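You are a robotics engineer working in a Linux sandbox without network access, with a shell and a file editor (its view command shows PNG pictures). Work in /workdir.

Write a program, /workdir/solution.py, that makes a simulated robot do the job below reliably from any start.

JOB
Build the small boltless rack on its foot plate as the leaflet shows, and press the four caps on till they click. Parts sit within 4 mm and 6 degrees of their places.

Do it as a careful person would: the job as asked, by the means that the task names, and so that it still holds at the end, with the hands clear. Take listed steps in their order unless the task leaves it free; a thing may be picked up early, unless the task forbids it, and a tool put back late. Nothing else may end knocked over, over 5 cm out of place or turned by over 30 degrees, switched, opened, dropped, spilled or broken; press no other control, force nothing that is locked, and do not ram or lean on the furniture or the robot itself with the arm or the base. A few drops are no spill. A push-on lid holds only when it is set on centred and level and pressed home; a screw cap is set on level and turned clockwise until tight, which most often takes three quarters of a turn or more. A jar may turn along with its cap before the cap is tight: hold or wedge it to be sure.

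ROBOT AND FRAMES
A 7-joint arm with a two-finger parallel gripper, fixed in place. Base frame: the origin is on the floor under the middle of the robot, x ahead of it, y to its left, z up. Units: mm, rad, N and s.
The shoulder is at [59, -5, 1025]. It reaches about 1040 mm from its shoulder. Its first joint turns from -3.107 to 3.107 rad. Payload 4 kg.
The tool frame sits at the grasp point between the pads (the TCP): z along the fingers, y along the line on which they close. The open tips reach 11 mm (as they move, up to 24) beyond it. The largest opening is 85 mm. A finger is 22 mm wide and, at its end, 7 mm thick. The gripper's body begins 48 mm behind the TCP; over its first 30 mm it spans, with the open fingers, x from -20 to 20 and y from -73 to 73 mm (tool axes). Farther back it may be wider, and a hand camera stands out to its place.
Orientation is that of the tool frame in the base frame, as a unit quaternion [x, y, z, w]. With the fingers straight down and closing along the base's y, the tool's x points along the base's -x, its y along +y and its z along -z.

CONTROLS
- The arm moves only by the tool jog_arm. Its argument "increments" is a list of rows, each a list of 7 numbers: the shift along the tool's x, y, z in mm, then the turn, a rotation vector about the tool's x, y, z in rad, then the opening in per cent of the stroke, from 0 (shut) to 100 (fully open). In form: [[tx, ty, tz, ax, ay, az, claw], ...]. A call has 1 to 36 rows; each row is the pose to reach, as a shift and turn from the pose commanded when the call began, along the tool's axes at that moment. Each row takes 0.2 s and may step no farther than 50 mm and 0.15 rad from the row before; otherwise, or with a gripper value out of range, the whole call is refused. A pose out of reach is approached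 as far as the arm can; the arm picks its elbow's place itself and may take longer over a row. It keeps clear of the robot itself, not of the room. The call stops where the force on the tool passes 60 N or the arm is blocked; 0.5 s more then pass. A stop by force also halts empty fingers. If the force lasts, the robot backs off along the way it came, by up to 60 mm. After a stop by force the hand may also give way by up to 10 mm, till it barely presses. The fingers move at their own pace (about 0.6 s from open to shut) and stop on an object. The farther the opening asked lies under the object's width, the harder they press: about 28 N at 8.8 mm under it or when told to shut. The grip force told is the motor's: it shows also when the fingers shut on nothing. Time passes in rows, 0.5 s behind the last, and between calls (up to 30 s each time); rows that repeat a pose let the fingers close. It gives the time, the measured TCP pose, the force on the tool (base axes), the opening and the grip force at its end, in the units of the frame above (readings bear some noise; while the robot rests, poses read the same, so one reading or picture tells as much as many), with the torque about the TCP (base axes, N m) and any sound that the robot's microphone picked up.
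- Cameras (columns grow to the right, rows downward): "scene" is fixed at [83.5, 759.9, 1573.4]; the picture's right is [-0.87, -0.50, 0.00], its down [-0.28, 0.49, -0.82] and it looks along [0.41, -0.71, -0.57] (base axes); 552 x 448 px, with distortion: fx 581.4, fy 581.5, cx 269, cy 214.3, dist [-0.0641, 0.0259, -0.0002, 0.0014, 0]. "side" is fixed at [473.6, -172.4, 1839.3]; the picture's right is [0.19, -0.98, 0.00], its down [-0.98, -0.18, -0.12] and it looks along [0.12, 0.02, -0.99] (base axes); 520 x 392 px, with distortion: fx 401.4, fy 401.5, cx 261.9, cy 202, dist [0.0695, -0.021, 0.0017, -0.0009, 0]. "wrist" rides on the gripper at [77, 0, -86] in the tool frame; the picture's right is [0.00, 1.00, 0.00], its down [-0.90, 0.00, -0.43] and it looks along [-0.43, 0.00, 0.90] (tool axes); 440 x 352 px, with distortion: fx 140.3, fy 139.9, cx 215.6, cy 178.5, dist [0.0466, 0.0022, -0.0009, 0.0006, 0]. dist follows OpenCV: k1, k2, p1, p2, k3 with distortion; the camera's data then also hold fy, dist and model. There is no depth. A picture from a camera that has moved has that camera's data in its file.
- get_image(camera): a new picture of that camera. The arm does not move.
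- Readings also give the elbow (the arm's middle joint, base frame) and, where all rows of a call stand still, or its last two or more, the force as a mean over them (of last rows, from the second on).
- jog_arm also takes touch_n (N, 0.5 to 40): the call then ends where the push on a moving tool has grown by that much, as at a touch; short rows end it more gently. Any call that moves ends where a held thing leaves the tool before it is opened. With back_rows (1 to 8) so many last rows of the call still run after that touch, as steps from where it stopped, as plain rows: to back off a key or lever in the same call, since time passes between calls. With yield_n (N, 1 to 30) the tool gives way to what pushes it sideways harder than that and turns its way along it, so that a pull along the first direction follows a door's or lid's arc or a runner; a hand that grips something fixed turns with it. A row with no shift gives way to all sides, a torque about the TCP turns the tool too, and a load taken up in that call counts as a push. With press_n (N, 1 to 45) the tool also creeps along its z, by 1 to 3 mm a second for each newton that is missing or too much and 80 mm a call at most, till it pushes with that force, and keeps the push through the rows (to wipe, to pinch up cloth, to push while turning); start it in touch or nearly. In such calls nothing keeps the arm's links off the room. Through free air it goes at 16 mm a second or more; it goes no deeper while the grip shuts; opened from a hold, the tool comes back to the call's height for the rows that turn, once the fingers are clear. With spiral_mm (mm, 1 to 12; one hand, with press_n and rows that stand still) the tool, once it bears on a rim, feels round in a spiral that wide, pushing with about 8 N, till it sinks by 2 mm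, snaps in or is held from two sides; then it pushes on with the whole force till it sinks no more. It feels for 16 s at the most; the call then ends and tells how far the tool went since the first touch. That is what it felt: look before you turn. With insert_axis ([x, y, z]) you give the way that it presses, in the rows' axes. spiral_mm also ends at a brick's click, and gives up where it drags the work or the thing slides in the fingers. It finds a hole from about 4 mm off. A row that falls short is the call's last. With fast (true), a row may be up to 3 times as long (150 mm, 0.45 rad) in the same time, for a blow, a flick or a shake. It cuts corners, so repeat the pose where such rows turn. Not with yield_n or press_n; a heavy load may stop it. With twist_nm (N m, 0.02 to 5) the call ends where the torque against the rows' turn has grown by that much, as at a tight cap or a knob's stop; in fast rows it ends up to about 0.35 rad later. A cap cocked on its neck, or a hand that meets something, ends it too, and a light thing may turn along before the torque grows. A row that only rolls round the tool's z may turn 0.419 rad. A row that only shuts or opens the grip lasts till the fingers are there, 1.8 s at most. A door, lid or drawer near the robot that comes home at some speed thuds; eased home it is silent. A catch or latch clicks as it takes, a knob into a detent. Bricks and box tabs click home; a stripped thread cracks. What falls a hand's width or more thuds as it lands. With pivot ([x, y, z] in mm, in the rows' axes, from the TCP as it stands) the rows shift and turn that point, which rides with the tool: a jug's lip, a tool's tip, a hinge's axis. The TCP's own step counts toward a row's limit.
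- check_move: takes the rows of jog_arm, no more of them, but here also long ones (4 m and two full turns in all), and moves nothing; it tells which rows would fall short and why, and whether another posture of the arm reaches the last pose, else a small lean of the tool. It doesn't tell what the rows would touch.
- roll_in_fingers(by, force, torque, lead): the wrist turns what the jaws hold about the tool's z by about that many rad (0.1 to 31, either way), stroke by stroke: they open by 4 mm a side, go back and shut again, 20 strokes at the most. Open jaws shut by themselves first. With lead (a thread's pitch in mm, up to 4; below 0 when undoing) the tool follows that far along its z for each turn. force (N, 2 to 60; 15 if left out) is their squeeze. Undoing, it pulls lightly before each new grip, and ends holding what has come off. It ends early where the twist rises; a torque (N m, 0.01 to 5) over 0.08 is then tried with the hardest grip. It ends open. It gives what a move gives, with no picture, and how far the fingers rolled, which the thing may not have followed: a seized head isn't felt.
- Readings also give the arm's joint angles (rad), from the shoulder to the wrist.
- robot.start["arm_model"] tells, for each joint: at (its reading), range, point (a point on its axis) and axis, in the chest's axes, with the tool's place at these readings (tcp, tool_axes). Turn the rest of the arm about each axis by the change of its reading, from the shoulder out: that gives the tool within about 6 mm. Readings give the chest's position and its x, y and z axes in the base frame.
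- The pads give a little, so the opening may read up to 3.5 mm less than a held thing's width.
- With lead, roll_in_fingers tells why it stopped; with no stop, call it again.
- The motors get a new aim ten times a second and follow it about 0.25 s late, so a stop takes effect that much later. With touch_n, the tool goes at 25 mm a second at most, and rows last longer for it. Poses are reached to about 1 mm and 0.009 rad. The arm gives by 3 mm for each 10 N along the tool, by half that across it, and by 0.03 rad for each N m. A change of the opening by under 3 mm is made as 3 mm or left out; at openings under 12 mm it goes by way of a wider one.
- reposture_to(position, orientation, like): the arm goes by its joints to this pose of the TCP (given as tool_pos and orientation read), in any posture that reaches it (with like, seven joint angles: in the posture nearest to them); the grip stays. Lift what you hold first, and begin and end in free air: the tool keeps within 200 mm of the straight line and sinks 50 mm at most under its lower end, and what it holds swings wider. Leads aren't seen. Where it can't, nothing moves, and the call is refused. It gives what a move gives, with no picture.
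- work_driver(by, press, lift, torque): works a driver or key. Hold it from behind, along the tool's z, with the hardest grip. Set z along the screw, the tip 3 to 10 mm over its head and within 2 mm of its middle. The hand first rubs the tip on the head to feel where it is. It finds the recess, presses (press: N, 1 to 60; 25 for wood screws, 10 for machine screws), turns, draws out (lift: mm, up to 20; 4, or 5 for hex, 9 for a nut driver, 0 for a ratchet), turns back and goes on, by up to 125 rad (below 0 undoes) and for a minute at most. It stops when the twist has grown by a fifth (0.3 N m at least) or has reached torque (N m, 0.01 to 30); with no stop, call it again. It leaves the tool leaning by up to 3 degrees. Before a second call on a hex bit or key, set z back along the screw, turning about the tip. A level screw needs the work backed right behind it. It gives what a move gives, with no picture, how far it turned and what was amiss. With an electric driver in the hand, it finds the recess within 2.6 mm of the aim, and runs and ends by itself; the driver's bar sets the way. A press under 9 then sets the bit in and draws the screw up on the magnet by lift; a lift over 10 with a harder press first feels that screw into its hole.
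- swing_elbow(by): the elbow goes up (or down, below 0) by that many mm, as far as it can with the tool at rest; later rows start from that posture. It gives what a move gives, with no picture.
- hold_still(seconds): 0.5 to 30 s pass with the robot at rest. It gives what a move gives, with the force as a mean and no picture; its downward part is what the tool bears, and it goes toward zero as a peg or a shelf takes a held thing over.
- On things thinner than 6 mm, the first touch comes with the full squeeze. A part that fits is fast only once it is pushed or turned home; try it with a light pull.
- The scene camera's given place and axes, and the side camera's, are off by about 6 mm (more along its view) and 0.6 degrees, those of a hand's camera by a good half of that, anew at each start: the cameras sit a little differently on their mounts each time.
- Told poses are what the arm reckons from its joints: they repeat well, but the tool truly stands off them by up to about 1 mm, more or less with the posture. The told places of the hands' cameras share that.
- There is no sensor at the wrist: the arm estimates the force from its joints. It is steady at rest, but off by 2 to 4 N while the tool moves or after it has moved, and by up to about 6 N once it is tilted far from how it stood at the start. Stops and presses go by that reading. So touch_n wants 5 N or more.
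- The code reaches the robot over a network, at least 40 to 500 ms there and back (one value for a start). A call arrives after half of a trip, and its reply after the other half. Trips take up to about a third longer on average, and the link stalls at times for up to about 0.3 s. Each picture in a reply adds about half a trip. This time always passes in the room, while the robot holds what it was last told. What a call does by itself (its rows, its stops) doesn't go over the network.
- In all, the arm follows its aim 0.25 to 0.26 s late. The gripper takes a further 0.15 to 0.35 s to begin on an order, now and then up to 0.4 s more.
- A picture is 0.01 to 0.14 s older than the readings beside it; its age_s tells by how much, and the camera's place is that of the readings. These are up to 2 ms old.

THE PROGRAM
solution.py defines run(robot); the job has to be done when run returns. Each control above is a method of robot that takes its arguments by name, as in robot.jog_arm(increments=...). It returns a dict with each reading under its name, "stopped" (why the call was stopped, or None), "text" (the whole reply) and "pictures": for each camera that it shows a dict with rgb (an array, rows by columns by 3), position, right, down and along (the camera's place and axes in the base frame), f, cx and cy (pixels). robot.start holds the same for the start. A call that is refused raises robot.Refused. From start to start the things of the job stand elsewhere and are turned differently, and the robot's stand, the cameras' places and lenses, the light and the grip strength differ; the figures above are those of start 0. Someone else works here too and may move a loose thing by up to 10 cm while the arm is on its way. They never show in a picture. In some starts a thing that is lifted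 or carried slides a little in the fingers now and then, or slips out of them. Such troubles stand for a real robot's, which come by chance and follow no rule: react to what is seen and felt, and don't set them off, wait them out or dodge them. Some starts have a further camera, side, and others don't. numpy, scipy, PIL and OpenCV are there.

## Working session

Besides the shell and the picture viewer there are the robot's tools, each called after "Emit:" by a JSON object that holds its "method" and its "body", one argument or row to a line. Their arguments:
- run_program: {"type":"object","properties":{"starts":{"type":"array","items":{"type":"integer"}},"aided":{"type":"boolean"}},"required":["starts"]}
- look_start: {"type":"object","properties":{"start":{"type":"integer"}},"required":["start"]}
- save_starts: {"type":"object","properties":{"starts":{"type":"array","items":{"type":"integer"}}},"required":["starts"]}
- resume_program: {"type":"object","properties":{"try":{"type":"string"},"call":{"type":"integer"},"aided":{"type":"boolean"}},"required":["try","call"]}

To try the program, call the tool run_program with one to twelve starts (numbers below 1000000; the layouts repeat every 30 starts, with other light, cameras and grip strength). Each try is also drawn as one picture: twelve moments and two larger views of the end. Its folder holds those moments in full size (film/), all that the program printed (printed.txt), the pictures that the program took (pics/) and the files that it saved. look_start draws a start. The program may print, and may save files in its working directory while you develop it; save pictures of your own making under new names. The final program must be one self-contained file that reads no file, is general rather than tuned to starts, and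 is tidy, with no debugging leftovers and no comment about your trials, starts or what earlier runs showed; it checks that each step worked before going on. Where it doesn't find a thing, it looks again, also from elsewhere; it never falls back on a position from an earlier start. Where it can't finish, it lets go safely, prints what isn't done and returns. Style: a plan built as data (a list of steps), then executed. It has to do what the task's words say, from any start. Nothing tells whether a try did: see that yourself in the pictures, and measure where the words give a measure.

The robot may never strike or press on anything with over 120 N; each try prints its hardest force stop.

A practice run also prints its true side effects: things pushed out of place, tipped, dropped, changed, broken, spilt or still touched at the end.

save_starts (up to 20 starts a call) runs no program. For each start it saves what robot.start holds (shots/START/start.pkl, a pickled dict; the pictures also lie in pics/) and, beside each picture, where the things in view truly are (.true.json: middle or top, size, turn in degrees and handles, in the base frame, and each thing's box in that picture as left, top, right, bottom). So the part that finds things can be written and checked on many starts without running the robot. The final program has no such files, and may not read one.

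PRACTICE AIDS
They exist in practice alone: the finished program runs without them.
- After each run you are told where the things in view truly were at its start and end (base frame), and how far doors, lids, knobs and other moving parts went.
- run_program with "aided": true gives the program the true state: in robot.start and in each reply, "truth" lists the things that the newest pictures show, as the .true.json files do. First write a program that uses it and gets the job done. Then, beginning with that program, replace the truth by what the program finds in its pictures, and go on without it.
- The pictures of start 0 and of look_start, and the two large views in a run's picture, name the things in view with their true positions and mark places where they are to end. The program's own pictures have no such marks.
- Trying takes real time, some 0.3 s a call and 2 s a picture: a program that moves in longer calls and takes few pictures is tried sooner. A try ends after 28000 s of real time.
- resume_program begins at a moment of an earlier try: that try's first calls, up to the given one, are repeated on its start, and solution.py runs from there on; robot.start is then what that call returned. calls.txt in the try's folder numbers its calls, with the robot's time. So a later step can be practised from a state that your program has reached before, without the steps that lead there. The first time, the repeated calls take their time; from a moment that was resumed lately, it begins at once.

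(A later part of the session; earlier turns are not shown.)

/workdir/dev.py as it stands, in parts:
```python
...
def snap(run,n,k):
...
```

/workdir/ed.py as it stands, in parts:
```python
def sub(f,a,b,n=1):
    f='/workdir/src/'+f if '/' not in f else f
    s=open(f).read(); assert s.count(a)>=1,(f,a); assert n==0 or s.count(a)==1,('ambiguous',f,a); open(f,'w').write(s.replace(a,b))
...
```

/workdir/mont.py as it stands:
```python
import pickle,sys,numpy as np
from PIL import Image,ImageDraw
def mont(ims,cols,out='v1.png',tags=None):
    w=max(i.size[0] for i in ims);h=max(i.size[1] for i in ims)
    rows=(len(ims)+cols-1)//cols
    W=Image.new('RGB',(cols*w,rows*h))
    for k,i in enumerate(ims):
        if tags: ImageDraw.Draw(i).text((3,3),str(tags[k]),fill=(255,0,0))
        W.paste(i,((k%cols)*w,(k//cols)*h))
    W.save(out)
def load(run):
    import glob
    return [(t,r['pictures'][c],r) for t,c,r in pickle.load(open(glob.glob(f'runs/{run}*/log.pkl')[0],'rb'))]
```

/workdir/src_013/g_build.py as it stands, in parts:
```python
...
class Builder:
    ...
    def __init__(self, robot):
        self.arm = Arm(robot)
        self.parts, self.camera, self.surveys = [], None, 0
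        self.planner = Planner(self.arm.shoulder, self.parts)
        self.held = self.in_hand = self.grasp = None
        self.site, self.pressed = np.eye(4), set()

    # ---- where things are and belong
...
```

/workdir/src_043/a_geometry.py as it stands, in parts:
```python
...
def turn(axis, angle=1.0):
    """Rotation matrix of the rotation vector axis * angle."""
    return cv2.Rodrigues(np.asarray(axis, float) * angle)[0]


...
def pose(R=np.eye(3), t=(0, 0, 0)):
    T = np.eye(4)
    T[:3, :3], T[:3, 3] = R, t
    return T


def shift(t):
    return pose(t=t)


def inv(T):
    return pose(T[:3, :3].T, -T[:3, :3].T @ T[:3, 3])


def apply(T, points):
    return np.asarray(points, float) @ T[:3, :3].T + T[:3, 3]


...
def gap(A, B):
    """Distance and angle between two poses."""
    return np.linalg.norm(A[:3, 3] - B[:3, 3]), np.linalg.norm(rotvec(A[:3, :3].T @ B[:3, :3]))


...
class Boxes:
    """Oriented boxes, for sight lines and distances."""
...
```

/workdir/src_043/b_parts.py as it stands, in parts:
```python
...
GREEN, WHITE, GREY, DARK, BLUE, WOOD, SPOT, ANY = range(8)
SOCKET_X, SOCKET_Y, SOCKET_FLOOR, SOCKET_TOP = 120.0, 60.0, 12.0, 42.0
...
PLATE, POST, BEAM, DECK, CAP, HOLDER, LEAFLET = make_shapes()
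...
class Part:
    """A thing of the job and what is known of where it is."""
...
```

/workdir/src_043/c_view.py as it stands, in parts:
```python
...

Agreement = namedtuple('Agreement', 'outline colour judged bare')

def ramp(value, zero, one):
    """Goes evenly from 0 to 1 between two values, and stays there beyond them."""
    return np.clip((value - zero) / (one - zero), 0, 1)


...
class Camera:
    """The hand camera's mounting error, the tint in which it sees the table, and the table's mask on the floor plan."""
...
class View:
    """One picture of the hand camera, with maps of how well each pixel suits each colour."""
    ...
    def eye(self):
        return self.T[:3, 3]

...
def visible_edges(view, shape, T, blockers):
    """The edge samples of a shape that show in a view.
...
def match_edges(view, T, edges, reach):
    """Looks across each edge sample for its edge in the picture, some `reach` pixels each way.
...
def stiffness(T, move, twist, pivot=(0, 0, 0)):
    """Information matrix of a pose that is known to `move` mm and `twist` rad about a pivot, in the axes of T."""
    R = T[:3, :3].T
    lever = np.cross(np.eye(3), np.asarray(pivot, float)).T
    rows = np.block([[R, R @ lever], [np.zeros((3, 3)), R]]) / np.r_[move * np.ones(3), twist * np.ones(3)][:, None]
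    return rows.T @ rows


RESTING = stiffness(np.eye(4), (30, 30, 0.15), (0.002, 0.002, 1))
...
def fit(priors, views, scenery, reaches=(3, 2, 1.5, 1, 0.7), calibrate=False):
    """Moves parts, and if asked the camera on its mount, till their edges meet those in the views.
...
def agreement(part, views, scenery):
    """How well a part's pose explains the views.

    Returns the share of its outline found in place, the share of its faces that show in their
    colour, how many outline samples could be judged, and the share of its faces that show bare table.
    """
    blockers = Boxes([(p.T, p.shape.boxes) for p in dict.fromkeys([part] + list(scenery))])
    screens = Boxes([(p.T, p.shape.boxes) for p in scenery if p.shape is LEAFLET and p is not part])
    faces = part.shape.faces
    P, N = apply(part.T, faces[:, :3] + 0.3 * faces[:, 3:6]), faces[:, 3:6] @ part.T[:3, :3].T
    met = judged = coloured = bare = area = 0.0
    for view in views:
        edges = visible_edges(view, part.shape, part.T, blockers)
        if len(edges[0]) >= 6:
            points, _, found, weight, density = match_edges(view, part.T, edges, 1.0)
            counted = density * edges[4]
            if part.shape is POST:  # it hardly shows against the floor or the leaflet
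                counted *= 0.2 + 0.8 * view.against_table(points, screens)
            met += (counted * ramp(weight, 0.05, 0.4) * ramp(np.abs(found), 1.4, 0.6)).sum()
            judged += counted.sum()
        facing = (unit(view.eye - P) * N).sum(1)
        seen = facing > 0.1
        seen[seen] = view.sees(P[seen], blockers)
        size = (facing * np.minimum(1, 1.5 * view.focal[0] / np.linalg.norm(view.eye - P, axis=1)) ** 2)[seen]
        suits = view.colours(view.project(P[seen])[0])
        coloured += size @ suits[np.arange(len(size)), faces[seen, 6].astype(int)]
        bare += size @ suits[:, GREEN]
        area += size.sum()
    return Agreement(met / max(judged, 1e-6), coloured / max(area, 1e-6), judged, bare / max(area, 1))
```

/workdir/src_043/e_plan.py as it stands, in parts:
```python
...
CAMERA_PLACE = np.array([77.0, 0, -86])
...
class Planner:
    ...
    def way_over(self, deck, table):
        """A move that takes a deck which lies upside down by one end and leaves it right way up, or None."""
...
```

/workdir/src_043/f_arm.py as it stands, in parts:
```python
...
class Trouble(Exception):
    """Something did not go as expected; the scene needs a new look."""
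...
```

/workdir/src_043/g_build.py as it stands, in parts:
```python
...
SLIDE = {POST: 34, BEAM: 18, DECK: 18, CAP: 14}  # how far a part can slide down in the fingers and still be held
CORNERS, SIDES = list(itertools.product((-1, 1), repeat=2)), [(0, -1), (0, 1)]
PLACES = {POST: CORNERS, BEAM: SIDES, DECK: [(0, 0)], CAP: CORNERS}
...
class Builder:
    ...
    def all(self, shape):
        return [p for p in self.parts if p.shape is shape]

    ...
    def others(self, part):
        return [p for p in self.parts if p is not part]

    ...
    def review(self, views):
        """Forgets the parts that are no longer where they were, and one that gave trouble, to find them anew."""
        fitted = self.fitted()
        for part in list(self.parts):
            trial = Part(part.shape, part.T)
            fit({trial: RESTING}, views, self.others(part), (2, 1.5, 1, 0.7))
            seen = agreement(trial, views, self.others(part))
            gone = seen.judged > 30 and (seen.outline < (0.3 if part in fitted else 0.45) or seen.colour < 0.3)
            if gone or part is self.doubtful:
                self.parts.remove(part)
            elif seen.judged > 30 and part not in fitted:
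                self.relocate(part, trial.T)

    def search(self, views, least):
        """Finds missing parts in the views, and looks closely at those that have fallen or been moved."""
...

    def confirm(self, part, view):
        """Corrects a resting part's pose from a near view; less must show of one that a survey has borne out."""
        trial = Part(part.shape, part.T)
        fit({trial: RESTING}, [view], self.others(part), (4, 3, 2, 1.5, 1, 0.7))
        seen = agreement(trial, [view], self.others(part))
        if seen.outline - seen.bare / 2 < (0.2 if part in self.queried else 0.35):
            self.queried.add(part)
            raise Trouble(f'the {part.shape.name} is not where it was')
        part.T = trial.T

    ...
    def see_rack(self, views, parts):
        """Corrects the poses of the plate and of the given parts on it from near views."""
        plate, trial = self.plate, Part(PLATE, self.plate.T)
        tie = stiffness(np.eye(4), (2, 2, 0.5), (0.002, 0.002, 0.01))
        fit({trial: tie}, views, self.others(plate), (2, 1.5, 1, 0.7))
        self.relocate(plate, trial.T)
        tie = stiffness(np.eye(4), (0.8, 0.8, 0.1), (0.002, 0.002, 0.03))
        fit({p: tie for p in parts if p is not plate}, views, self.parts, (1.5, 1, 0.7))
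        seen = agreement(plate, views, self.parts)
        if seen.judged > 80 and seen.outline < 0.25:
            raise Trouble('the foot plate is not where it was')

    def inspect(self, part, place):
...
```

View /workdir/runs/043_start246/film.png

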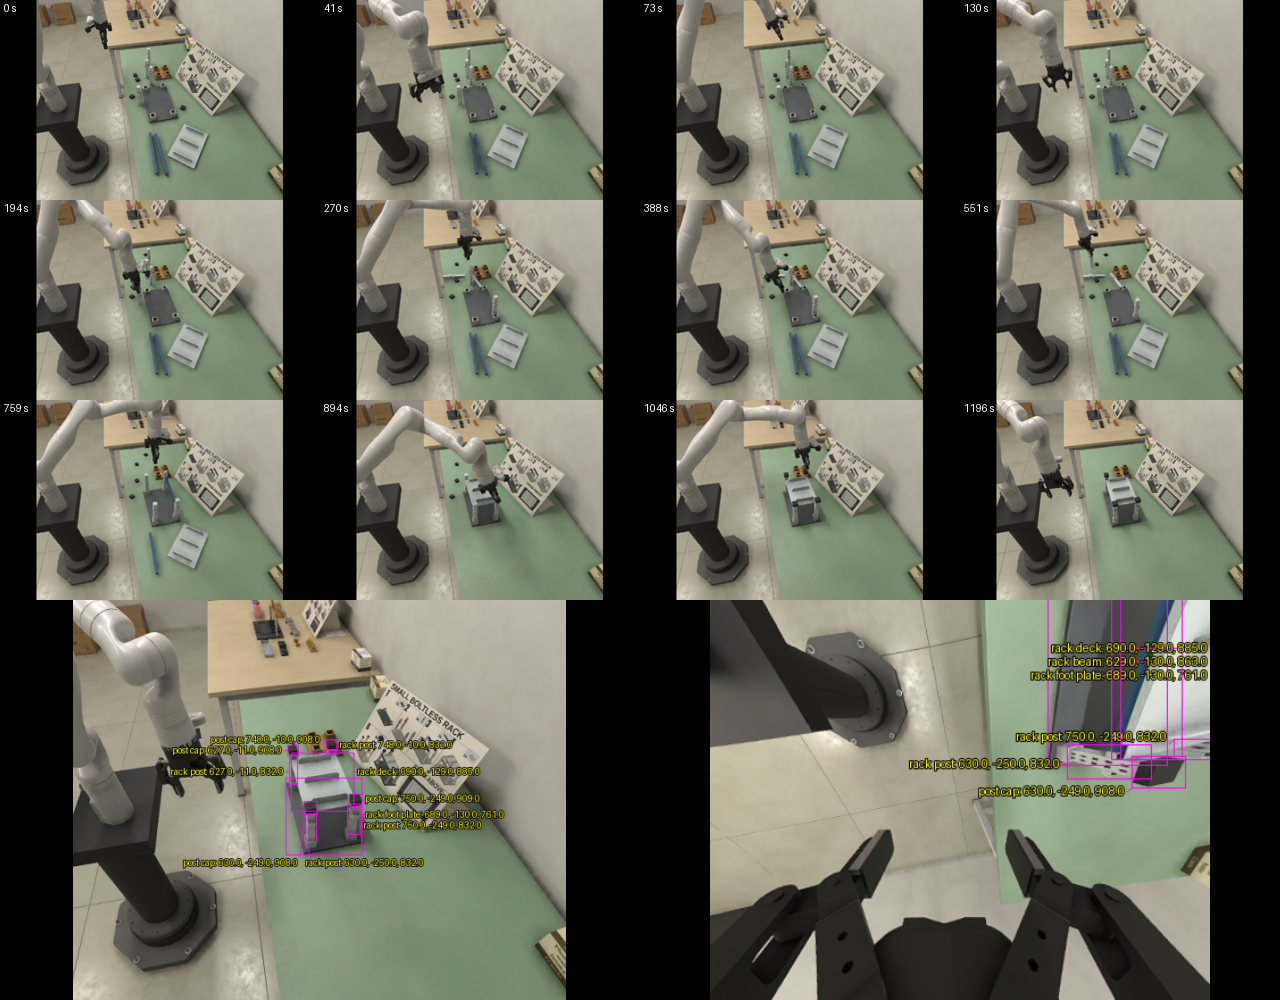

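```bash
cd /workdir && awk '$2>85 && $2<420' runs/043_start246/calls.txt | awk '{printf "%s:%s%s ", $1,$2,substr($4,1,1)}'; echo; ls runs/043_start246/pics | grep png | head -45 | tr '\n' ' '
```

```text
28:87.0j 29:89.5j 30:89.9g 31:93.6j 32:94.0g 33:97.7j 34:98.1g 35:130.2j 36:138.3j 37:142.9j 38:143.3g 39:146.2j 40:148.4j 41:150.7j 42:159.1j 43:161.4j 44:161.8g 45:163.7j 46:168.1j 47:170.4j 48:172.9j 49:175.6j 50:183.9j 51:185.6j 52:186.1g 53:188.1j 54:191.8j 55:193.7j 56:196.0j 57:200.8j 58:201.2g 59:203.7j 60:204.1g 61:209.7j 62:212.1j 63:215.0j 64:219.6j 65:219.9g 66:223.8j 67:224.2g 68:226.9j 69:232.4j 70:232.8g 71:236.8j 72:238.9j 73:241.2j 74:247.6j 75:248.1g 76:250.8j 77:255.6j 78:257.9j 79:260.8j 80:264.9j 81:265.3g 82:270.3j 83:270.6g 84:273.7j 85:276.0j 86:282.4j 87:282.8g 88:288.2j 89:288.5g 90:294.5j 91:294.9g 92:300.8j 93:301.2g 94:307.2j 95:307.6g 96:312.7j 97:313.1g 98:318.2j 99:318.6g 100:323.4j 101:323.8g 102:329.0j 103:329.4g 104:334.6j 105:335.0g 106:340.2j 107:340.6g 108:345.3j 109:345.7g 110:354.1j 111:356.6j 112:357.0g 113:360.7j 114:361.1g 115:364.9j 116:365.3g 117:387.5j 118:391.4j 119:391.8g 120:396.8j 121:397.2g 122:401.9j 123:402.3g 124:406.5j 125:406.9g 126:412.7j 127:413.1g 128:417.3j 129:417.6g 
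000_scene.png 000_side.png 000_wrist.png 007_wrist.png 010_wrist.png 013_wrist.png 016_wrist.png 019_wrist.png 022_wrist.png 025_wrist.png 028_wrist.png 031_wrist.png 034_wrist.png 037_wrist.png 039_wrist.png 044_wrist.png 047_wrist.png 049_wrist.png 055_wrist.png 063_wrist.png 073_wrist.png 080_wrist.png 082_wrist.png 089_wrist.png 091_wrist.png 095_wrist.png 101_wrist.png 108_wrist.png 111_wrist.png 115_wrist.png 118_wrist.png 120_wrist.png 122_wrist.png 125_wrist.png 127_wrist.png 129_wrist.png 132_wrist.png 134_wrist.png 136_wrist.png 138_wrist.png 141_wrist.png 144_wrist.png 147_wrist.png 149_wrist.png 153_wrist.png 
```

```bash
cd /workdir && python - <<'E'
from PIL import Image
from mont import mont
import json
N=['055','063','073','080','082','089','091','095','101','108','111','115']
mont([Image.open(f'runs/043_start246/pics/{n}_wrist.png').convert('RGB') for n in N],4,'/tmp/a.png',N)
for n in N: print(n,json.load(open(f'runs/043_start246/pics/{n}_wrist.json'))['position'])
E
```

```text
055 [842.3, -202.6, 921.4]
063 [725.6, 473.6, 902.9]
073 [620.2, -112.9, 1049.4]
080 [799.0, -222.8, 1038.2]
082 [802.2, -224.8, 1037.2]
089 [697.5, -335.4, 987.3]
091 [770.2, -107.6, 987.0]
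095 [756.1, 291.5, 1049.3]
101 [804.3, 15.5, 1037.6]
108 [776.2, -110.9, 988.1]
111 [732.4, 131.3, 1048.1]
115 [325.0, 441.1, 1100.2]
```

View /tmp/a.png

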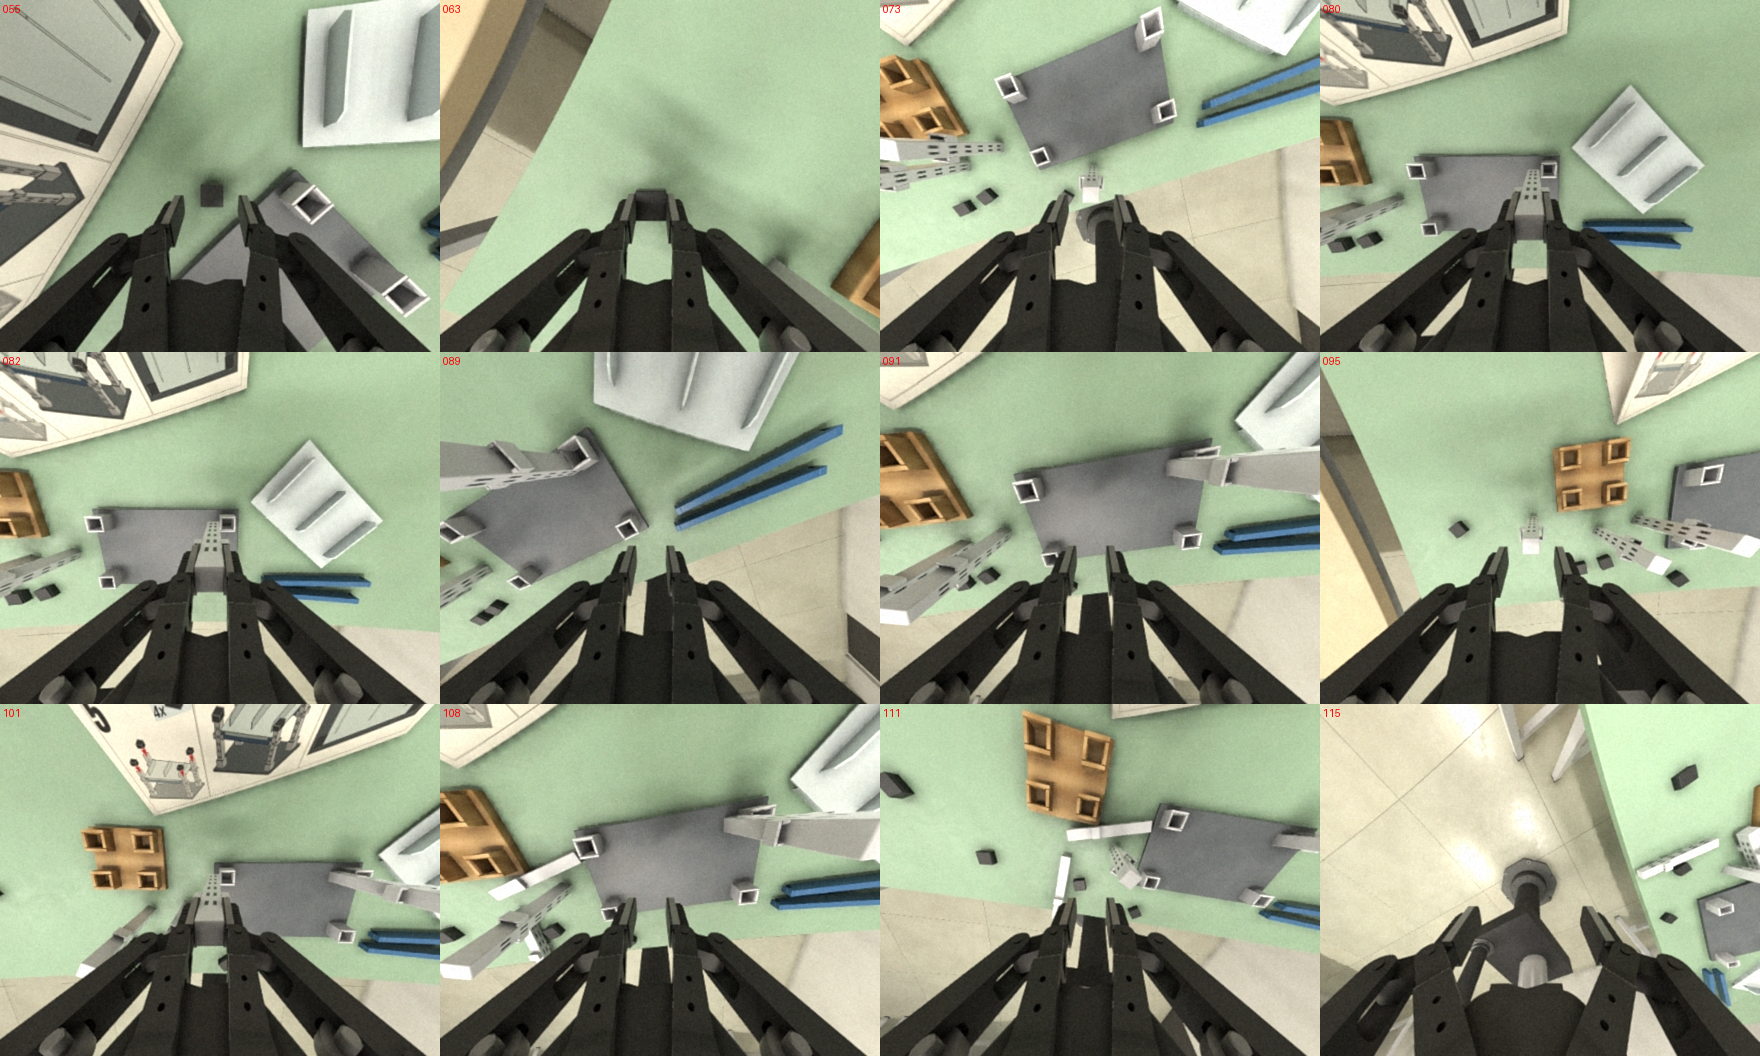

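```bash
cd /workdir && cat > t42.py <<'E'
from dev import *
import sys,re
sockets=[(i*SOCKET_X,j*SOCKET_Y) for i in (-1,1) for j in (-1,1)]
def cases(run):
    for d in sorted(glob.glob(f'runs/{run}_start*')):
        n=int(d.split('start')[1]); ks=[]; L=open(d+'/log.txt').read().split('\n'); shape=None
        for i,l in enumerate(L):
            if ' PIC ' in l: ks.append(int(l.split()[-1]))
            if ' PUT ' in l: shape=l.split()[2]
            if ' PRESS ' in l: shape='cap'
            if '  rack ' in l:
                held='  held' in L[i-1]
                yield n,ks[-1:] if held else ks[-2:],shape,held
def split(plate,views,scenery):
    blockers=Boxes([(p.T,p.shape.boxes) for p in dict.fromkeys([plate]+list(scenery))])
    R=np.zeros((4,2))
    for v in views:
        e=visible_edges(v,plate.shape,plate.T,blockers)
        if len(e[0])<6: continue
        P,_,found,w,dens=match_edges(v,plate.T,e,1.0)
        c=dens*e[4]; met=c*ramp(w,.05,.4)*ramp(np.abs(found),1.4,.6)
        for k,m in enumerate([np.abs(e[1][:,0])>.5,np.abs(e[1][:,1])>.5,np.abs(e[1][:,2])>.5,e[3]==WHITE]):
            R[k]+=met[m].sum(),c[m].sum()
    return R
if __name__=='__main__':
    out=[]
    for n,ks,shape,held in cases(sys.argv[1]):
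        S=[snap(sys.argv[1],n,k) for k in ks]; views=[s[0] for s in S]; parts=S[-1][1]; h=S[-1][2]
        plate=next(p for p in parts if p.shape is PLATE)
        on=[p for p in parts if p is not h and p.shape in PLACES and (np.abs(apply(inv(plate.T),p.centre))[:2]<(135,75)).all()]
        base={p:p.T.copy() for p in on+[plate]}
        for d in ((0,0),(10,0),(-30,0),(60,0),(0,-10),(0,30),(0,-60),(20,20)):
            mv=shift(base[plate][:3,:3]@(*d,0))
            for p,T in base.items(): p.T=mv@T
            rest=[p for p in parts if p is not plate]
            trial=Part(PLATE,plate.T); fit({trial:stiffness(np.eye(4),(2,2,.5),(.002,.002,.01))},views,rest,(2,1.5,1,.7))
            for p in on: p.T=trial.T@inv(plate.T)@p.T
            plate.T=trial.T
            out.append((n,ks,shape,held,d,gap(plate.T,base[plate])[0],tuple(agreement(plate,views,parts)),split(plate,views,parts)))
    pickle.dump(out,open(f'/tmp/pl{sys.argv[1]}.pkl','wb'))
E
(python t42.py 035 > /tmp/o1 2>&1 &) ; time python t42.py 034; sleep 30; cat /tmp/o1; cat > t43.py <<'E'
import pickle,numpy as np
np.set_printoptions(precision=2,suppress=True,linewidth=200)
D=sum((pickle.load(open(f'/tmp/pl{r}.pkl','rb')) for r in ('034','035')),[])
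for shape in ('post','beam','deck','cap'):
  for held in (True,False):
    G=[x for x in D if x[2]==shape and x[3]==held]
    ok=[x for x in G if x[4]==(0,0)]; bad=[x for x in G if x[4]!=(0,0) and x[5]>5]
    print(shape,'held' if held else 'insp',len(ok),len(bad),'judged',np.percentile([x[6][2] for x in ok],[0,10,50]))
    def r(x,k): return (x[7][k,0]+.0)/(x[7][k,1]+1e-6)
    for name,f in (('outline',lambda x:x[6][0]),('colour',lambda x:x[6][1]),('minxy',lambda x:min((x[7][k,0]+5)/(x[7][k,1]+5) for k in (0,1))),('sock',lambda x:(x[7][3,0]+5)/(x[7][3,1]+5))):
        print('   %-8s'%name,'ok',np.percentile([f(x) for x in ok],[0,1,5,50]),'bad',np.percentile([f(x) for x in bad],[50,75,90,97,100]))
E
python t43.py
```

```text
post held 112 784 judged [ 57.14  88.95 118.85]
   outline  ok [0.64 0.69 0.72 0.86] bad [0.21 0.32 0.4  0.45 0.6 ]
   colour   ok [0.58 0.69 0.74 0.81] bad [0.62 0.71 0.78 0.83 0.98]
   minxy    ok [0.59 0.62 0.69 0.88] bad [0.15 0.21 0.29 0.38 0.47]
   sock     ok [0.6  0.63 0.7  0.87] bad [0.21 0.32 0.4  0.47 0.57]
post insp 96 672 judged [140.63 169.91 242.62]
   outline  ok [0.68 0.7  0.72 0.84] bad [0.2  0.29 0.37 0.44 0.52]
   colour   ok [0.66 0.68 0.71 0.77] bad [0.62 0.68 0.72 0.76 0.86]
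   minxy    ok [0.64 0.68 0.71 0.85] bad [0.1  0.15 0.23 0.31 0.49]
   sock     ok [0.62 0.62 0.72 0.85] bad [0.18 0.27 0.35 0.4  0.5 ]
beam held 49 343 judged [35.09 60.17 84.94]
   outline  ok [0.62 0.62 0.64 0.79] bad [0.22 0.34 0.42 0.48 0.52]
   colour   ok [0.66 0.69 0.74 0.8 ] bad [0.66 0.75 0.81 0.92 0.98]
   minxy    ok [0.55 0.57 0.61 0.79] bad [0.19 0.25 0.31 0.38 0.51]
   sock     ok [0.48 0.48 0.54 0.75] bad [0.2  0.28 0.34 0.41 0.5 ]
beam insp 48 336 judged [156.34 178.47 197.75]
   outline  ok [0.55 0.57 0.6  0.8 ] bad [0.21 0.3  0.38 0.46 0.49]
   colour   ok [0.69 0.7  0.71 0.77] bad [0.61 0.67 0.73 0.77 0.86]
   minxy    ok [0.5  0.52 0.56 0.78] bad [0.12 0.17 0.22 0.26 0.31]
   sock     ok [0.41 0.42 0.49 0.77] bad [0.17 0.26 0.33 0.39 0.46]
deck held 31 217 judged [0. 0. 0.]
   outline  ok [0. 0. 0. 0.] bad [0.   0.11 0.3  0.62 0.82]
   colour   ok [0. 0. 0. 0.] bad [0.   0.37 0.52 0.98 1.  ]
   minxy    ok [0.53 0.57 0.66 1.  ] bad [1. 1. 1. 1. 1.]
   sock     ok [0.59 0.59 0.61 1.  ] bad [1. 1. 1. 1. 1.]
deck insp 24 168 judged [64.47 67.13 89.42]
   outline  ok [0.46 0.46 0.47 0.75] bad [0.21 0.32 0.42 0.48 0.66]
   colour   ok [0.44 0.46 0.51 0.6 ] bad [0.58 0.66 0.7  0.73 0.79]
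   minxy    ok [0.29 0.32 0.41 0.7 ] bad [0.18 0.23 0.29 0.37 0.54]
   sock     ok [0.35 0.35 0.37 0.67] bad [0.21 0.31 0.38 0.48 0.59]
cap held 114 798 judged [ 0.   13.89 46.82]
   outline  ok [0.   0.   0.43 0.73] bad [0.17 0.29 0.47 0.89 1.  ]
   colour   ok [0.   0.   0.   0.46] bad [0.4  0.6  0.75 0.94 1.  ]
   minxy    ok [0.41 0.43 0.46 0.72] bad [0.27 0.42 1.   1.   1.  ]
   sock     ok [0.36 0.39 0.49 0.75] bad [0.32 0.45 1.   1.   1.  ]
cap insp 187 1309 judged [44.63 64.3  87.06]
   outline  ok [0.42 0.44 0.52 0.76] bad [0.18 0.26 0.36 0.43 0.57]
   colour   ok [0.37 0.4  0.45 0.62] bad [0.49 0.59 0.66 0.74 0.86]
   minxy    ok [0.37 0.41 0.47 0.72] bad [0.17 0.22 0.28 0.36 0.5 ]
   sock     ok [0.35 0.39 0.44 0.71] bad [0.18 0.27 0.34 0.43 0.64]
real	0m45.534s
user	0m44.302s
sys	0m0.549s
```

```bash
cd /workdir && cat > t44.py <<'E'
from dev import *
import sys,re
def cases(run):
    for d in sorted(glob.glob(f'runs/{run}_start*')):
        n=int(d.split('start')[1]); L=open(d+'/log.txt').read().split('\n')
        for i,l in enumerate(L):
            if ' PIC ' in l: k=int(l.split()[-1])
            if ' TAKE ' in l: c=np.array(re.search(r'\[([^\]]*)\]',l).group(1).split(),float)
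            if '  confirm ' in l: yield n,k,c
if __name__=='__main__':
    out=[]; rng=np.random.default_rng(0)
    for n,k,c in cases(sys.argv[1]):
        v,parts,h,s=snap(sys.argv[1],n,k)
        part=min(parts,key=lambda p:np.linalg.norm(p.centre-c)); rest=[p for p in parts if p is not part]
        def go(T):
            t=Part(part.shape,T); fit({t:RESTING},[v],rest,(4,3,2,1.5,1,.7)); return t,agreement(t,[v],rest)
        good,a=go(part.T); out.append((n,k,part.shape.name,0,0,tuple(a)))
        for j in range(40 if part.shape in (BEAM,DECK) else 8):
            r,an=rng.uniform(20,100),rng.uniform(0,7)
            t,a=go(shift((r*np.cos(an),r*np.sin(an),0))@good.T)
            out.append((n,k,part.shape.name,r,gap(t.T,good.T)[0],tuple(a)))
    pickle.dump(out,open(f'/tmp/cf{sys.argv[1]}.pkl','wb'))
E
(python t44.py 035 > /tmp/o1 2>&1 &) ; time python t44.py 034; sleep 20; cat /tmp/o1; cat > t45.py <<'E'
import pickle,numpy as np
np.set_printoptions(precision=2,suppress=True,linewidth=200)
D=sum((pickle.load(open(f'/tmp/cf{r}.pkl','rb')) for r in ('034','035')),[])
f=lambda x:x[5][0]-x[5][3]/2
for shape in ('post','beam','deck','cap'):
    G=[x for x in D if x[2]==shape]; ok=[x for x in G if x[3]==0]; bad=[x for x in G if x[3] and x[4]>5]
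    print(shape,len(ok),len(bad),'ok',np.percentile([f(x) for x in ok],[0,1,5,25,50]),'bad',np.percentile([f(x) for x in bad],[50,75,90,97,100]),'pass %.3f'%np.mean([f(x)>.35 for x in bad]),'bare ok',np.percentile([x[5][3] for x in ok],[50,95,100]),'bare passed',np.percentile([x[5][3] for x in bad if f(x)>.35] or [0],[0,10,50]))
E
python t45.py
```

```text
post 110 879 ok [0.38 0.39 0.46 0.57 0.68] bad [-0.3  -0.09  0.08  0.27  0.75] pass 0.024 bare ok [0.06 0.16 0.34] bare passed [0.  0.  0.1]
beam 51 2039 ok [0.86 0.87 0.94 1.   1.  ] bad [-0.41 -0.06  0.75  0.95  0.97] pass 0.149 bare ok [0. 0. 0.] bare passed [0.   0.   0.07]
deck 25 999 ok [0.52 0.54 0.62 0.77 0.82] bad [-0.07  0.07  0.26  0.4   0.54] pass 0.047 bare ok [0.   0.03 0.06] bare passed [0.01 0.05 0.08]
cap 103 820 ok [0.5  0.71 0.8  0.9  0.95] bad [-0.5  -0.32  0.    0.12  0.95] pass 0.016 bare ok [0.03 0.1  0.11] bare passed [0.   0.   0.07]
real	0m29.746s
user	0m29.321s
sys	0m0.225s
```

```bash
cd /workdir && python - <<'E'
from ed import sub
sub('c_view.py',"Agreement = namedtuple('Agreement', 'outline colour judged bare')","Agreement = namedtuple('Agreement', 'outline colour judged bare weakest')")
sub('c_view.py',"""    Returns the share of its outline found in place, the share of its faces that show in their
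    colour, how many outline samples could be judged, and the share of its faces that show bare table.
""","""    Returns the share of its outline found in place, the share of its faces that show in their colour,
    how many outline samples could be judged, the share of its faces that show bare table, and the share
    found of the edges along its worst axis, which tells of a part that has slid along its other edges.
""")
sub('c_view.py',"""    met = judged = coloured = bare = area = 0.0
""","""    (met, judged), coloured, bare, area = np.zeros((2, 3)), 0.0, 0.0, 0.0
""")
sub('c_view.py',"""            met += (counted * ramp(weight, 0.05, 0.4) * ramp(np.abs(found), 1.4, 0.6)).sum()
            judged += counted.sum()
""","""            met += (counted * ramp(weight, 0.05, 0.4) * ramp(np.abs(found), 1.4, 0.6)) @ edges[1]
            judged += counted @ edges[1]
""")
sub('c_view.py',"""    return Agreement(met / max(judged, 1e-6), coloured / max(area, 1e-6), judged, bare / max(area, 1))
""","""    return Agreement(met.sum() / max(judged.sum(), 1e-6), coloured / max(area, 1e-6), judged.sum(),
                     bare / max(area, 1), ((met + 4) / (judged + 4)).min())
""")
E
(python t44.py 035 > /tmp/o1 2>&1; python t42.py 035 >> /tmp/o1 2>&1 ) & python t44.py 034; python t42.py 034; wait; cat /tmp/o1; cat > t45.py <<'E'
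import pickle,numpy as np
np.set_printoptions(precision=2,suppress=True,linewidth=200)
D=sum((pickle.load(open(f'/tmp/cf{r}.pkl','rb')) for r in ('034','035')),[])
f=lambda x:x[5][0]-x[5][3]/2
for shape in ('post','beam','deck','cap'):
    G=[x for x in D if x[2]==shape]; ok=[x for x in G if x[3]==0]; bad=[x for x in G if x[3] and x[4]>5]; ps=[x for x in bad if f(x)>.35]
    print(shape,len(ok),len(bad),len(ps),'weakest ok',np.percentile([x[5][4] for x in ok],[0,1,5,25,50]),'passed',np.percentile([x[5][4] for x in ps],[25,50,75,90,97,100]))
D=sum((pickle.load(open(f'/tmp/pl{r}.pkl','rb')) for r in ('034','035')),[])
for shape in ('post','beam','deck','cap'):
  for held in (True,False):
    G=[x for x in D if x[2]==shape and x[3]==held]
    ok=[x for x in G if x[4]==(0,0)]; bad=[x for x in G if x[4]!=(0,0) and x[5]>5]
    print('plate',shape,'held' if held else 'insp','ok',np.percentile([x[6][4] for x in ok],[0,1,5,50]),'bad',np.percentile([x[6][4] for x in bad],[50,75,90,97,100]))
E
python t45.py
```

```text
post 110 879 21 weakest ok [0.31 0.34 0.39 0.51 0.59] passed [0.18 0.3  0.4  0.48 0.59 0.74]
beam 51 2039 303 weakest ok [0.73 0.76 0.87 1.   1.  ] passed [0.35 0.5  0.5  0.5  0.61 0.97]
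deck 25 999 47 weakest ok [0.23 0.23 0.23 0.37 0.5 ] passed [0.09 0.13 0.17 0.23 0.3  0.36]
cap 103 820 13 weakest ok [0.43 0.64 0.72 0.88 0.95] passed [0.43 0.65 0.88 0.91 0.97 1.  ]
plate post held ok [0.42 0.47 0.57 0.73] bad [0.13 0.18 0.25 0.3  0.46]
plate post insp ok [0.51 0.52 0.6  0.78] bad [0.09 0.13 0.2  0.27 0.33]
plate beam held ok [0.47 0.49 0.55 0.77] bad [0.16 0.22 0.28 0.35 0.46]
plate beam insp ok [0.5  0.51 0.52 0.71] bad [0.1  0.16 0.21 0.25 0.3 ]
plate deck held ok [0.49 0.53 0.64 1.  ] bad [1. 1. 1. 1. 1.]
plate deck insp ok [0.26 0.29 0.37 0.67] bad [0.16 0.2  0.28 0.35 0.52]
plate cap held ok [0.38 0.4  0.42 0.69] bad [0.23 0.37 1.   1.   1.  ]
plate cap insp ok [0.36 0.39 0.46 0.7 ] bad [0.15 0.19 0.25 0.33 0.47]
```

```bash
cd /workdir && cat runs/0[2-4]*/printed.txt | grep "not where" | sed 's/ [0-9]//' | sort | uniq -c | sort -rn; python - <<'E'
import glob,re
for f in sorted(glob.glob('/workdir/runs/0*/log.txt')):
    P=[(l.split()[0],tuple(map(int,m.group(1).split(',')))) for l in open(f,errors='ignore') if 'SURVEY' in l and (m:=re.search(r'foot\[([^\]]*)\]',l))]
    if P and max(abs(a-b) for t,p in P for a,b in zip(p,P[0][1]))>5: print(f,P[:4])
E
grep -n "doubtful\|queried" src/*.py
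```

```text
     12 set cap on: the cap is not where it was
     11 stand post: the post is not where it was
     11 lay the deck on: the deck is not where it was
      7 look the table over: the post is not where it was
      2 stand post: the cap is not where it was
      1 stand post: the foot plate is not where it was
      1 hook in beam: the deck is not where it was
      1 hook in beam: the beam is not where it was
/workdir/runs/013_start10/log.txt [('127.2', (645, -147, 761)), ('314.1', (645, -147, 761)), ('770.0', (649, -226, 761)), ('934.8', (649, -227, 761))]
src/g_build.py:51:        self.held = self.in_hand = self.grasp = self.doubtful = None
src/g_build.py:52:        self.site, self.pressed, self.queried = np.eye(4), set(), set()
src/g_build.py:182:        self.doubtful = None
src/g_build.py:200:            if gone or part is self.doubtful:
src/g_build.py:229:            if part not in self.queried and np.linalg.norm(part.centre - view.eye) < 400:
src/g_build.py:232:                    self.queried.add(part)
src/g_build.py:240:        if seen.outline - seen.bare / 2 < (0.2 if part in self.queried else 0.35):
src/g_build.py:241:            self.queried.add(part)
src/g_build.py:461:            self.doubtful = part
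src/g_build.py:502:        self.doubtful, move = deck, self.planner.way_over(deck, self.camera.table)
src/g_build.py:544:                self.doubtful = part
```

```bash
cd /workdir && grep -l "foot plate is not" runs/*/printed.txt | while read f; do echo $f; cat $f | head -5; done; grep -E "PUT|TROUBLE|SURVEY|  rack" runs/013_start10/log.txt | cut -c1-130 | sed -n 1,32p
```

```text
runs/011_start5/printed.txt
stand post 4: the deck is not where it was
stand post 4: the post does not sit at its place
set cap 2 on: the foot plate is not where it was
set cap 2 on: the cap is not where it was
The rack is built and its four caps have clicked home.
runs/027_start161/printed.txt
stand post 1: the foot plate is not where it was
stand post 1: the part fell out of the fingers
hook in beam 1: the part fell out of the fingers
The rack is built and its four caps have clicked home.
 127.2 SURVEY cpu 28 cam [-3.56  0.89  2.15] [-0.44 -0.09  0.37] foot[645,-147,761] leaf[1001,-92,837] post[722,129,760] deck[725,
 232.0 TROUBLE the hand met something on its way down to the beam
 314.1 SURVEY cpu 2 cam [-3.56  0.89  2.15] [-0.44 -0.09  0.37] foot[645,-147,761] leaf[1000,-93,837] post[722,129,760] deck[725,-
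 679.0 TROUBLE the foot plate is not where it was
 770.0 SURVEY cpu 3 cam [-3.56  0.89  2.15] [-0.44 -0.09  0.37] leaf[1000,-93,837] post[722,129,760] deck[724,-566,758] beam[621,4
 934.8 SURVEY cpu 26 cam [-3.52  1.17  2.12] [-0.4  -0.1   0.35] foot[649,-227,761] leaf[1001,-92,837] post[722,129,760] deck[725,
 934.8 PUT post (-1, -1)
 960.6   rack foot [-0.4, 0.2] q0.86/114
 979.1   rack foot [0.5, 0.2] q0.88/314 ; post [0.6, 0.6] q0.58/284
 979.1 PUT post (1, -1)
1001.5   rack foot [-0.3, -0.5] q0.86/115
1021.4   rack foot [0.3, 0.0] q0.88/286 ; post [0.4, 0.3] q0.77/226
1021.4 PUT post (-1, 1)
1051.6   rack foot [-0.6, 0.4] q0.90/163
1072.7   rack foot [0.3, 0.4] q0.84/299 ; post [-0.1, -0.0] q0.73/302
1072.7 PUT post (1, 1)
1114.6   rack foot [0.2, -0.8] q0.85/105
1136.4   rack foot [-0.2, -0.1] q0.83/212 ; post [-0.4, -0.4] q0.75/224
1136.4 PUT beam (0, -1)
1186.3   rack foot [1.0, -0.2] q0.83/47 ; post [0.6, -0.2] q0.73/45 ; post [0.9, -0.1] q0.00/0
1208.7   rack foot [-0.5, 0.8] q0.79/174 ; beam [-0.6, -0.2] q0.90/288 ; post [-0.9, 0.7] q0.81/130 ; post [-0.6, 0.2] q0.87/128
1208.7 PUT beam (0, 1)
1296.4   rack foot [-0.3, -1.3] q0.95/53 ; post [-0.6, -1.1] q0.00/0 ; post [-0.1, -1.7] q0.94/57
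1323.2   rack foot [0.1, 1.3] q0.87/189 ; beam [0.4, 1.2] q0.87/283 ; post [0.3, 1.7] q0.81/143 ; post [-0.5, 2.0] q0.84/141
1323.2 PUT deck (0, 0)
1347.5   rack foot [0.0, 0.0] q0.00/0 ; beam [-0.0, 0.0] q0.00/0 ; beam [0.0, 0.0] q0.00/0 ; post [-0.1, 0.6] q0.99/11 ; post [-0.
1367.8   rack foot [-0.2, -0.1] q0.82/93 ; deck [0.2, -0.5] q0.85/358 ; beam [-0.3, -0.2] q0.00/0 ; beam [-0.3, 0.0] q0.00/4 ; pos
1367.8 PUT cap (-1, -1)
1403.4   rack foot [0.6, 0.2] q0.70/68 ; post [0.7, 0.3] q0.83/18
1418.7   rack foot [0.3, 0.5] q0.72/48 ; cap [0.1, -0.2] q0.95/115 ; post [0.3, 0.3] q0.76/104
1432.7 PUT cap (1, -1)
1459.9   rack foot [-0.6, -2.5] q0.75/66 ; post [-0.4, -2.2] q0.83/61
```

```bash
cd /workdir && python - <<'E'
from ed import sub
f='g_build.py'
sub(f,"""CORNERS, SIDES =""","""WEAKEST = {PLATE: 0.38, POST: 0.25, BEAM: 0.6, DECK: 0.21, CAP: 0.0}  # a part may have been slid if less shows
CORNERS, SIDES =""")
sub(f,"""        self.held = self.in_hand = self.grasp = self.doubtful = None
        self.site, self.pressed, self.queried = np.eye(4), set(), set()
""","""        self.held = self.in_hand = self.grasp = None
        self.site, self.pressed, self.queried, self.doubtful = np.eye(4), set(), set(), set()
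""")
sub(f,"""        self.doubtful = None
""","""        self.doubtful.clear()
""")
sub(f,"part is self.doubtful","part in self.doubtful")
sub(f,"where they were, and one that gave trouble, to","where they were, and those that gave trouble, to")
sub(f,"""            self.doubtful = part

""","""            self.doubtful.add(part)

""")
sub(f,"""        self.doubtful, move = deck, self.planner.way_over(deck, self.camera.table)
""","""        self.doubtful.add(deck)
        move = self.planner.way_over(deck, self.camera.table)
""")
sub(f,"""                self.doubtful = part
""","""                self.doubtful.add(part)
""")
sub(f,"""    def confirm(self, part, view):
""","""    def check_ends(self, part, seen):
        \"\"\"Raises trouble if a part seems to have been slid along its edges; once for each shape.\"\"\"
        if seen.weakest < WEAKEST[part.shape] and part.shape not in self.queried:
            self.queried.add(part.shape)
            self.doubtful.add(part)
            raise Trouble(f'the {part.shape.name} is not where it was')

    def confirm(self, part, view):
""")
sub(f,"""        seen = agreement(trial, [view], self.others(part))
        if seen.outline - seen.bare / 2""","""        seen = agreement(trial, [view], self.others(part))
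        self.check_ends(part, seen)
        if seen.outline - seen.bare / 2""")
sub(f,"""        seen = agreement(plate, views, self.parts)
""","""        seen = agreement(plate, views, self.parts)
        if plate in parts:
            self.check_ends(plate, seen)
""")
E
./build.sh && diff src_043/g_build.py src/g_build.py | grep -c '^>' ; grep -n "doubtful" src/*.py; cat src/*.py | awk 'length>120' | wc -l
cat > t46.py <<'E'
from dev import *
# the views of try 043/246 against the plate where it stood at first
import json
def pic(n):
    d=json.load(open(f'runs/043_start246/pics/{n}_wrist.json')); d['rgb']=np.array(Image.open(f'runs/043_start246/pics/{n}_wrist.png').convert('RGB')); return d
def tool(d):
    R=np.array([d['right'],d['down'],d['along']]).T; Rc=np.array([[0,1,0],[-.904,0,-.428],[-.428,0,.904]]).T
    u,_,v=np.linalg.svd(R@Rc.T); Rt=u@v; return pose(Rt,np.array(d['position'])-Rt@CAMERA_PLACE)
cam=Camera([pic(n) for n in ('007','010','013','016','019','022')])
for n,w in (('055',49),('073',42),('080',20),('082',20),('101',20)):
    d=pic(n); v=View(cam,d,tool(d),w)
    for c,yaw in (((683,-100),-90),((689,-130),-89.4)):
        p=Part(PLATE,pose(turn(Z,np.radians(yaw)),(*c,740))); fit({p:stiffness(np.eye(4),(2,2,.5),(.002,.002,.01))},[v],[],(3,2,1.5,1,.7))
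        print(n,c,np.array(agreement(p,[v],[])))
E
python t46.py
```

```text
built
20
src/g_build.py:53:        self.site, self.pressed, self.queried, self.doubtful = np.eye(4), set(), set(), set()
src/g_build.py:183:        self.doubtful.clear()
src/g_build.py:201:            if gone or part in self.doubtful:
src/g_build.py:240:            self.doubtful.add(part)
src/g_build.py:472:            self.doubtful.add(part)
src/g_build.py:513:        self.doubtful.add(deck)
src/g_build.py:556:                self.doubtful.add(part)
0
055 (683, -100) [ 0.19  0.86 35.25  0.    0.25]
055 (689, -130) [ 0.64  0.63 72.41  0.01  0.62]
073 (683, -100) [  0.17   0.53 178.5    0.23   0.13]
073 (689, -130) [  0.95   0.84 194.74   0.     0.84]
080 (683, -100) [  0.19   0.51 148.48   0.18   0.14]
080 (689, -130) [  0.8    0.69 131.53   0.01   0.6 ]
082 (683, -100) [  0.16   0.52 153.88   0.19   0.11]
082 (689, -130) [  0.77   0.68 132.51   0.01   0.54]
101 (683, -100) [  0.18   0.57 147.77   0.12   0.17]
101 (689, -130) [  0.6    0.73 143.54   0.02   0.53]
```

```bash
cd /workdir && python - <<'E'
s=open('t46.py').read(); s=s[:s.index("for n,w in")]
exec(s)
tie=stiffness(np.eye(4),(2,2,.5),(.002,.002,.01))
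for n in ('007','010','013','016','019','022','025','028','031','034','037','039','044','047','049'):
    d=pic(n); v=View(cam,d,tool(d),85); o=[]
    for c,yaw in (((683,-100),-90),((689,-130),-89.4)):
        p=Part(PLATE,pose(turn(Z,np.radians(yaw)),(*c,740))); fit({p:tie},[v],[],(3,2,1.5,1,.7)); a=agreement(p,[v],[]); o.append('%.2f/%d'%(a.outline,a.judged))
    print(n,o,end='; ')
print()
for n in ('080','082','101'):
    d=pic(n); v=View(cam,d,tool(d),20); print(n,'tool',v.tool[:3,3],v.tool[:3,2])
    for x in (686,689):
        p=Part(PLATE,pose(turn(Z,np.radians(-89.5)),(x,-100,740))); fit({p:tie},[v],[],(2,1.5,1,.7)); print('   ',x,np.array(agreement(p,[v],[])))
E
```

```text
007 ['0.75/41', '0.17/22']; 010 ['0.70/107', '0.18/101']; 013 ['0.97/108', '0.21/76']; 016 ['0.96/109', '0.09/114']; 019 ['0.80/146', '0.29/153']; 022 ['0.34/64', '0.05/67']; 025 ['0.26/31', '0.22/33']; 028 ['0.89/160', '0.25/152']; 031 ['0.85/121', '0.20/122']; 034 ['0.84/71', '0.15/68']; 037 ['0.88/102', '0.19/103']; 039 ['0.00/0', '0.00/0']; 044 ['0.48/25', '0.19/24']; 047 ['0.29/62', '0.08/45']; 049 ['0.86/147', '0.09/157']; 
080 tool [ 740.32 -221.97  938.8 ] [ 0.2   0.   -0.98]
    686 [  0.29   0.53 148.9    0.17   0.31]
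    689 [  0.3    0.54 148.94   0.17   0.31]
082 tool [ 743.49 -224.54  937.81] [ 0.2   0.01 -0.98]
    686 [  0.27   0.53 154.26   0.18   0.3 ]
    689 [  0.28   0.53 154.29   0.18   0.31]
101 tool [745.05  15.1  938.53] [ 0.19  0.01 -0.98]
    686 [  0.3    0.57 148.32   0.1    0.27]
    689 [  0.28   0.57 148.23   0.11   0.25]
```

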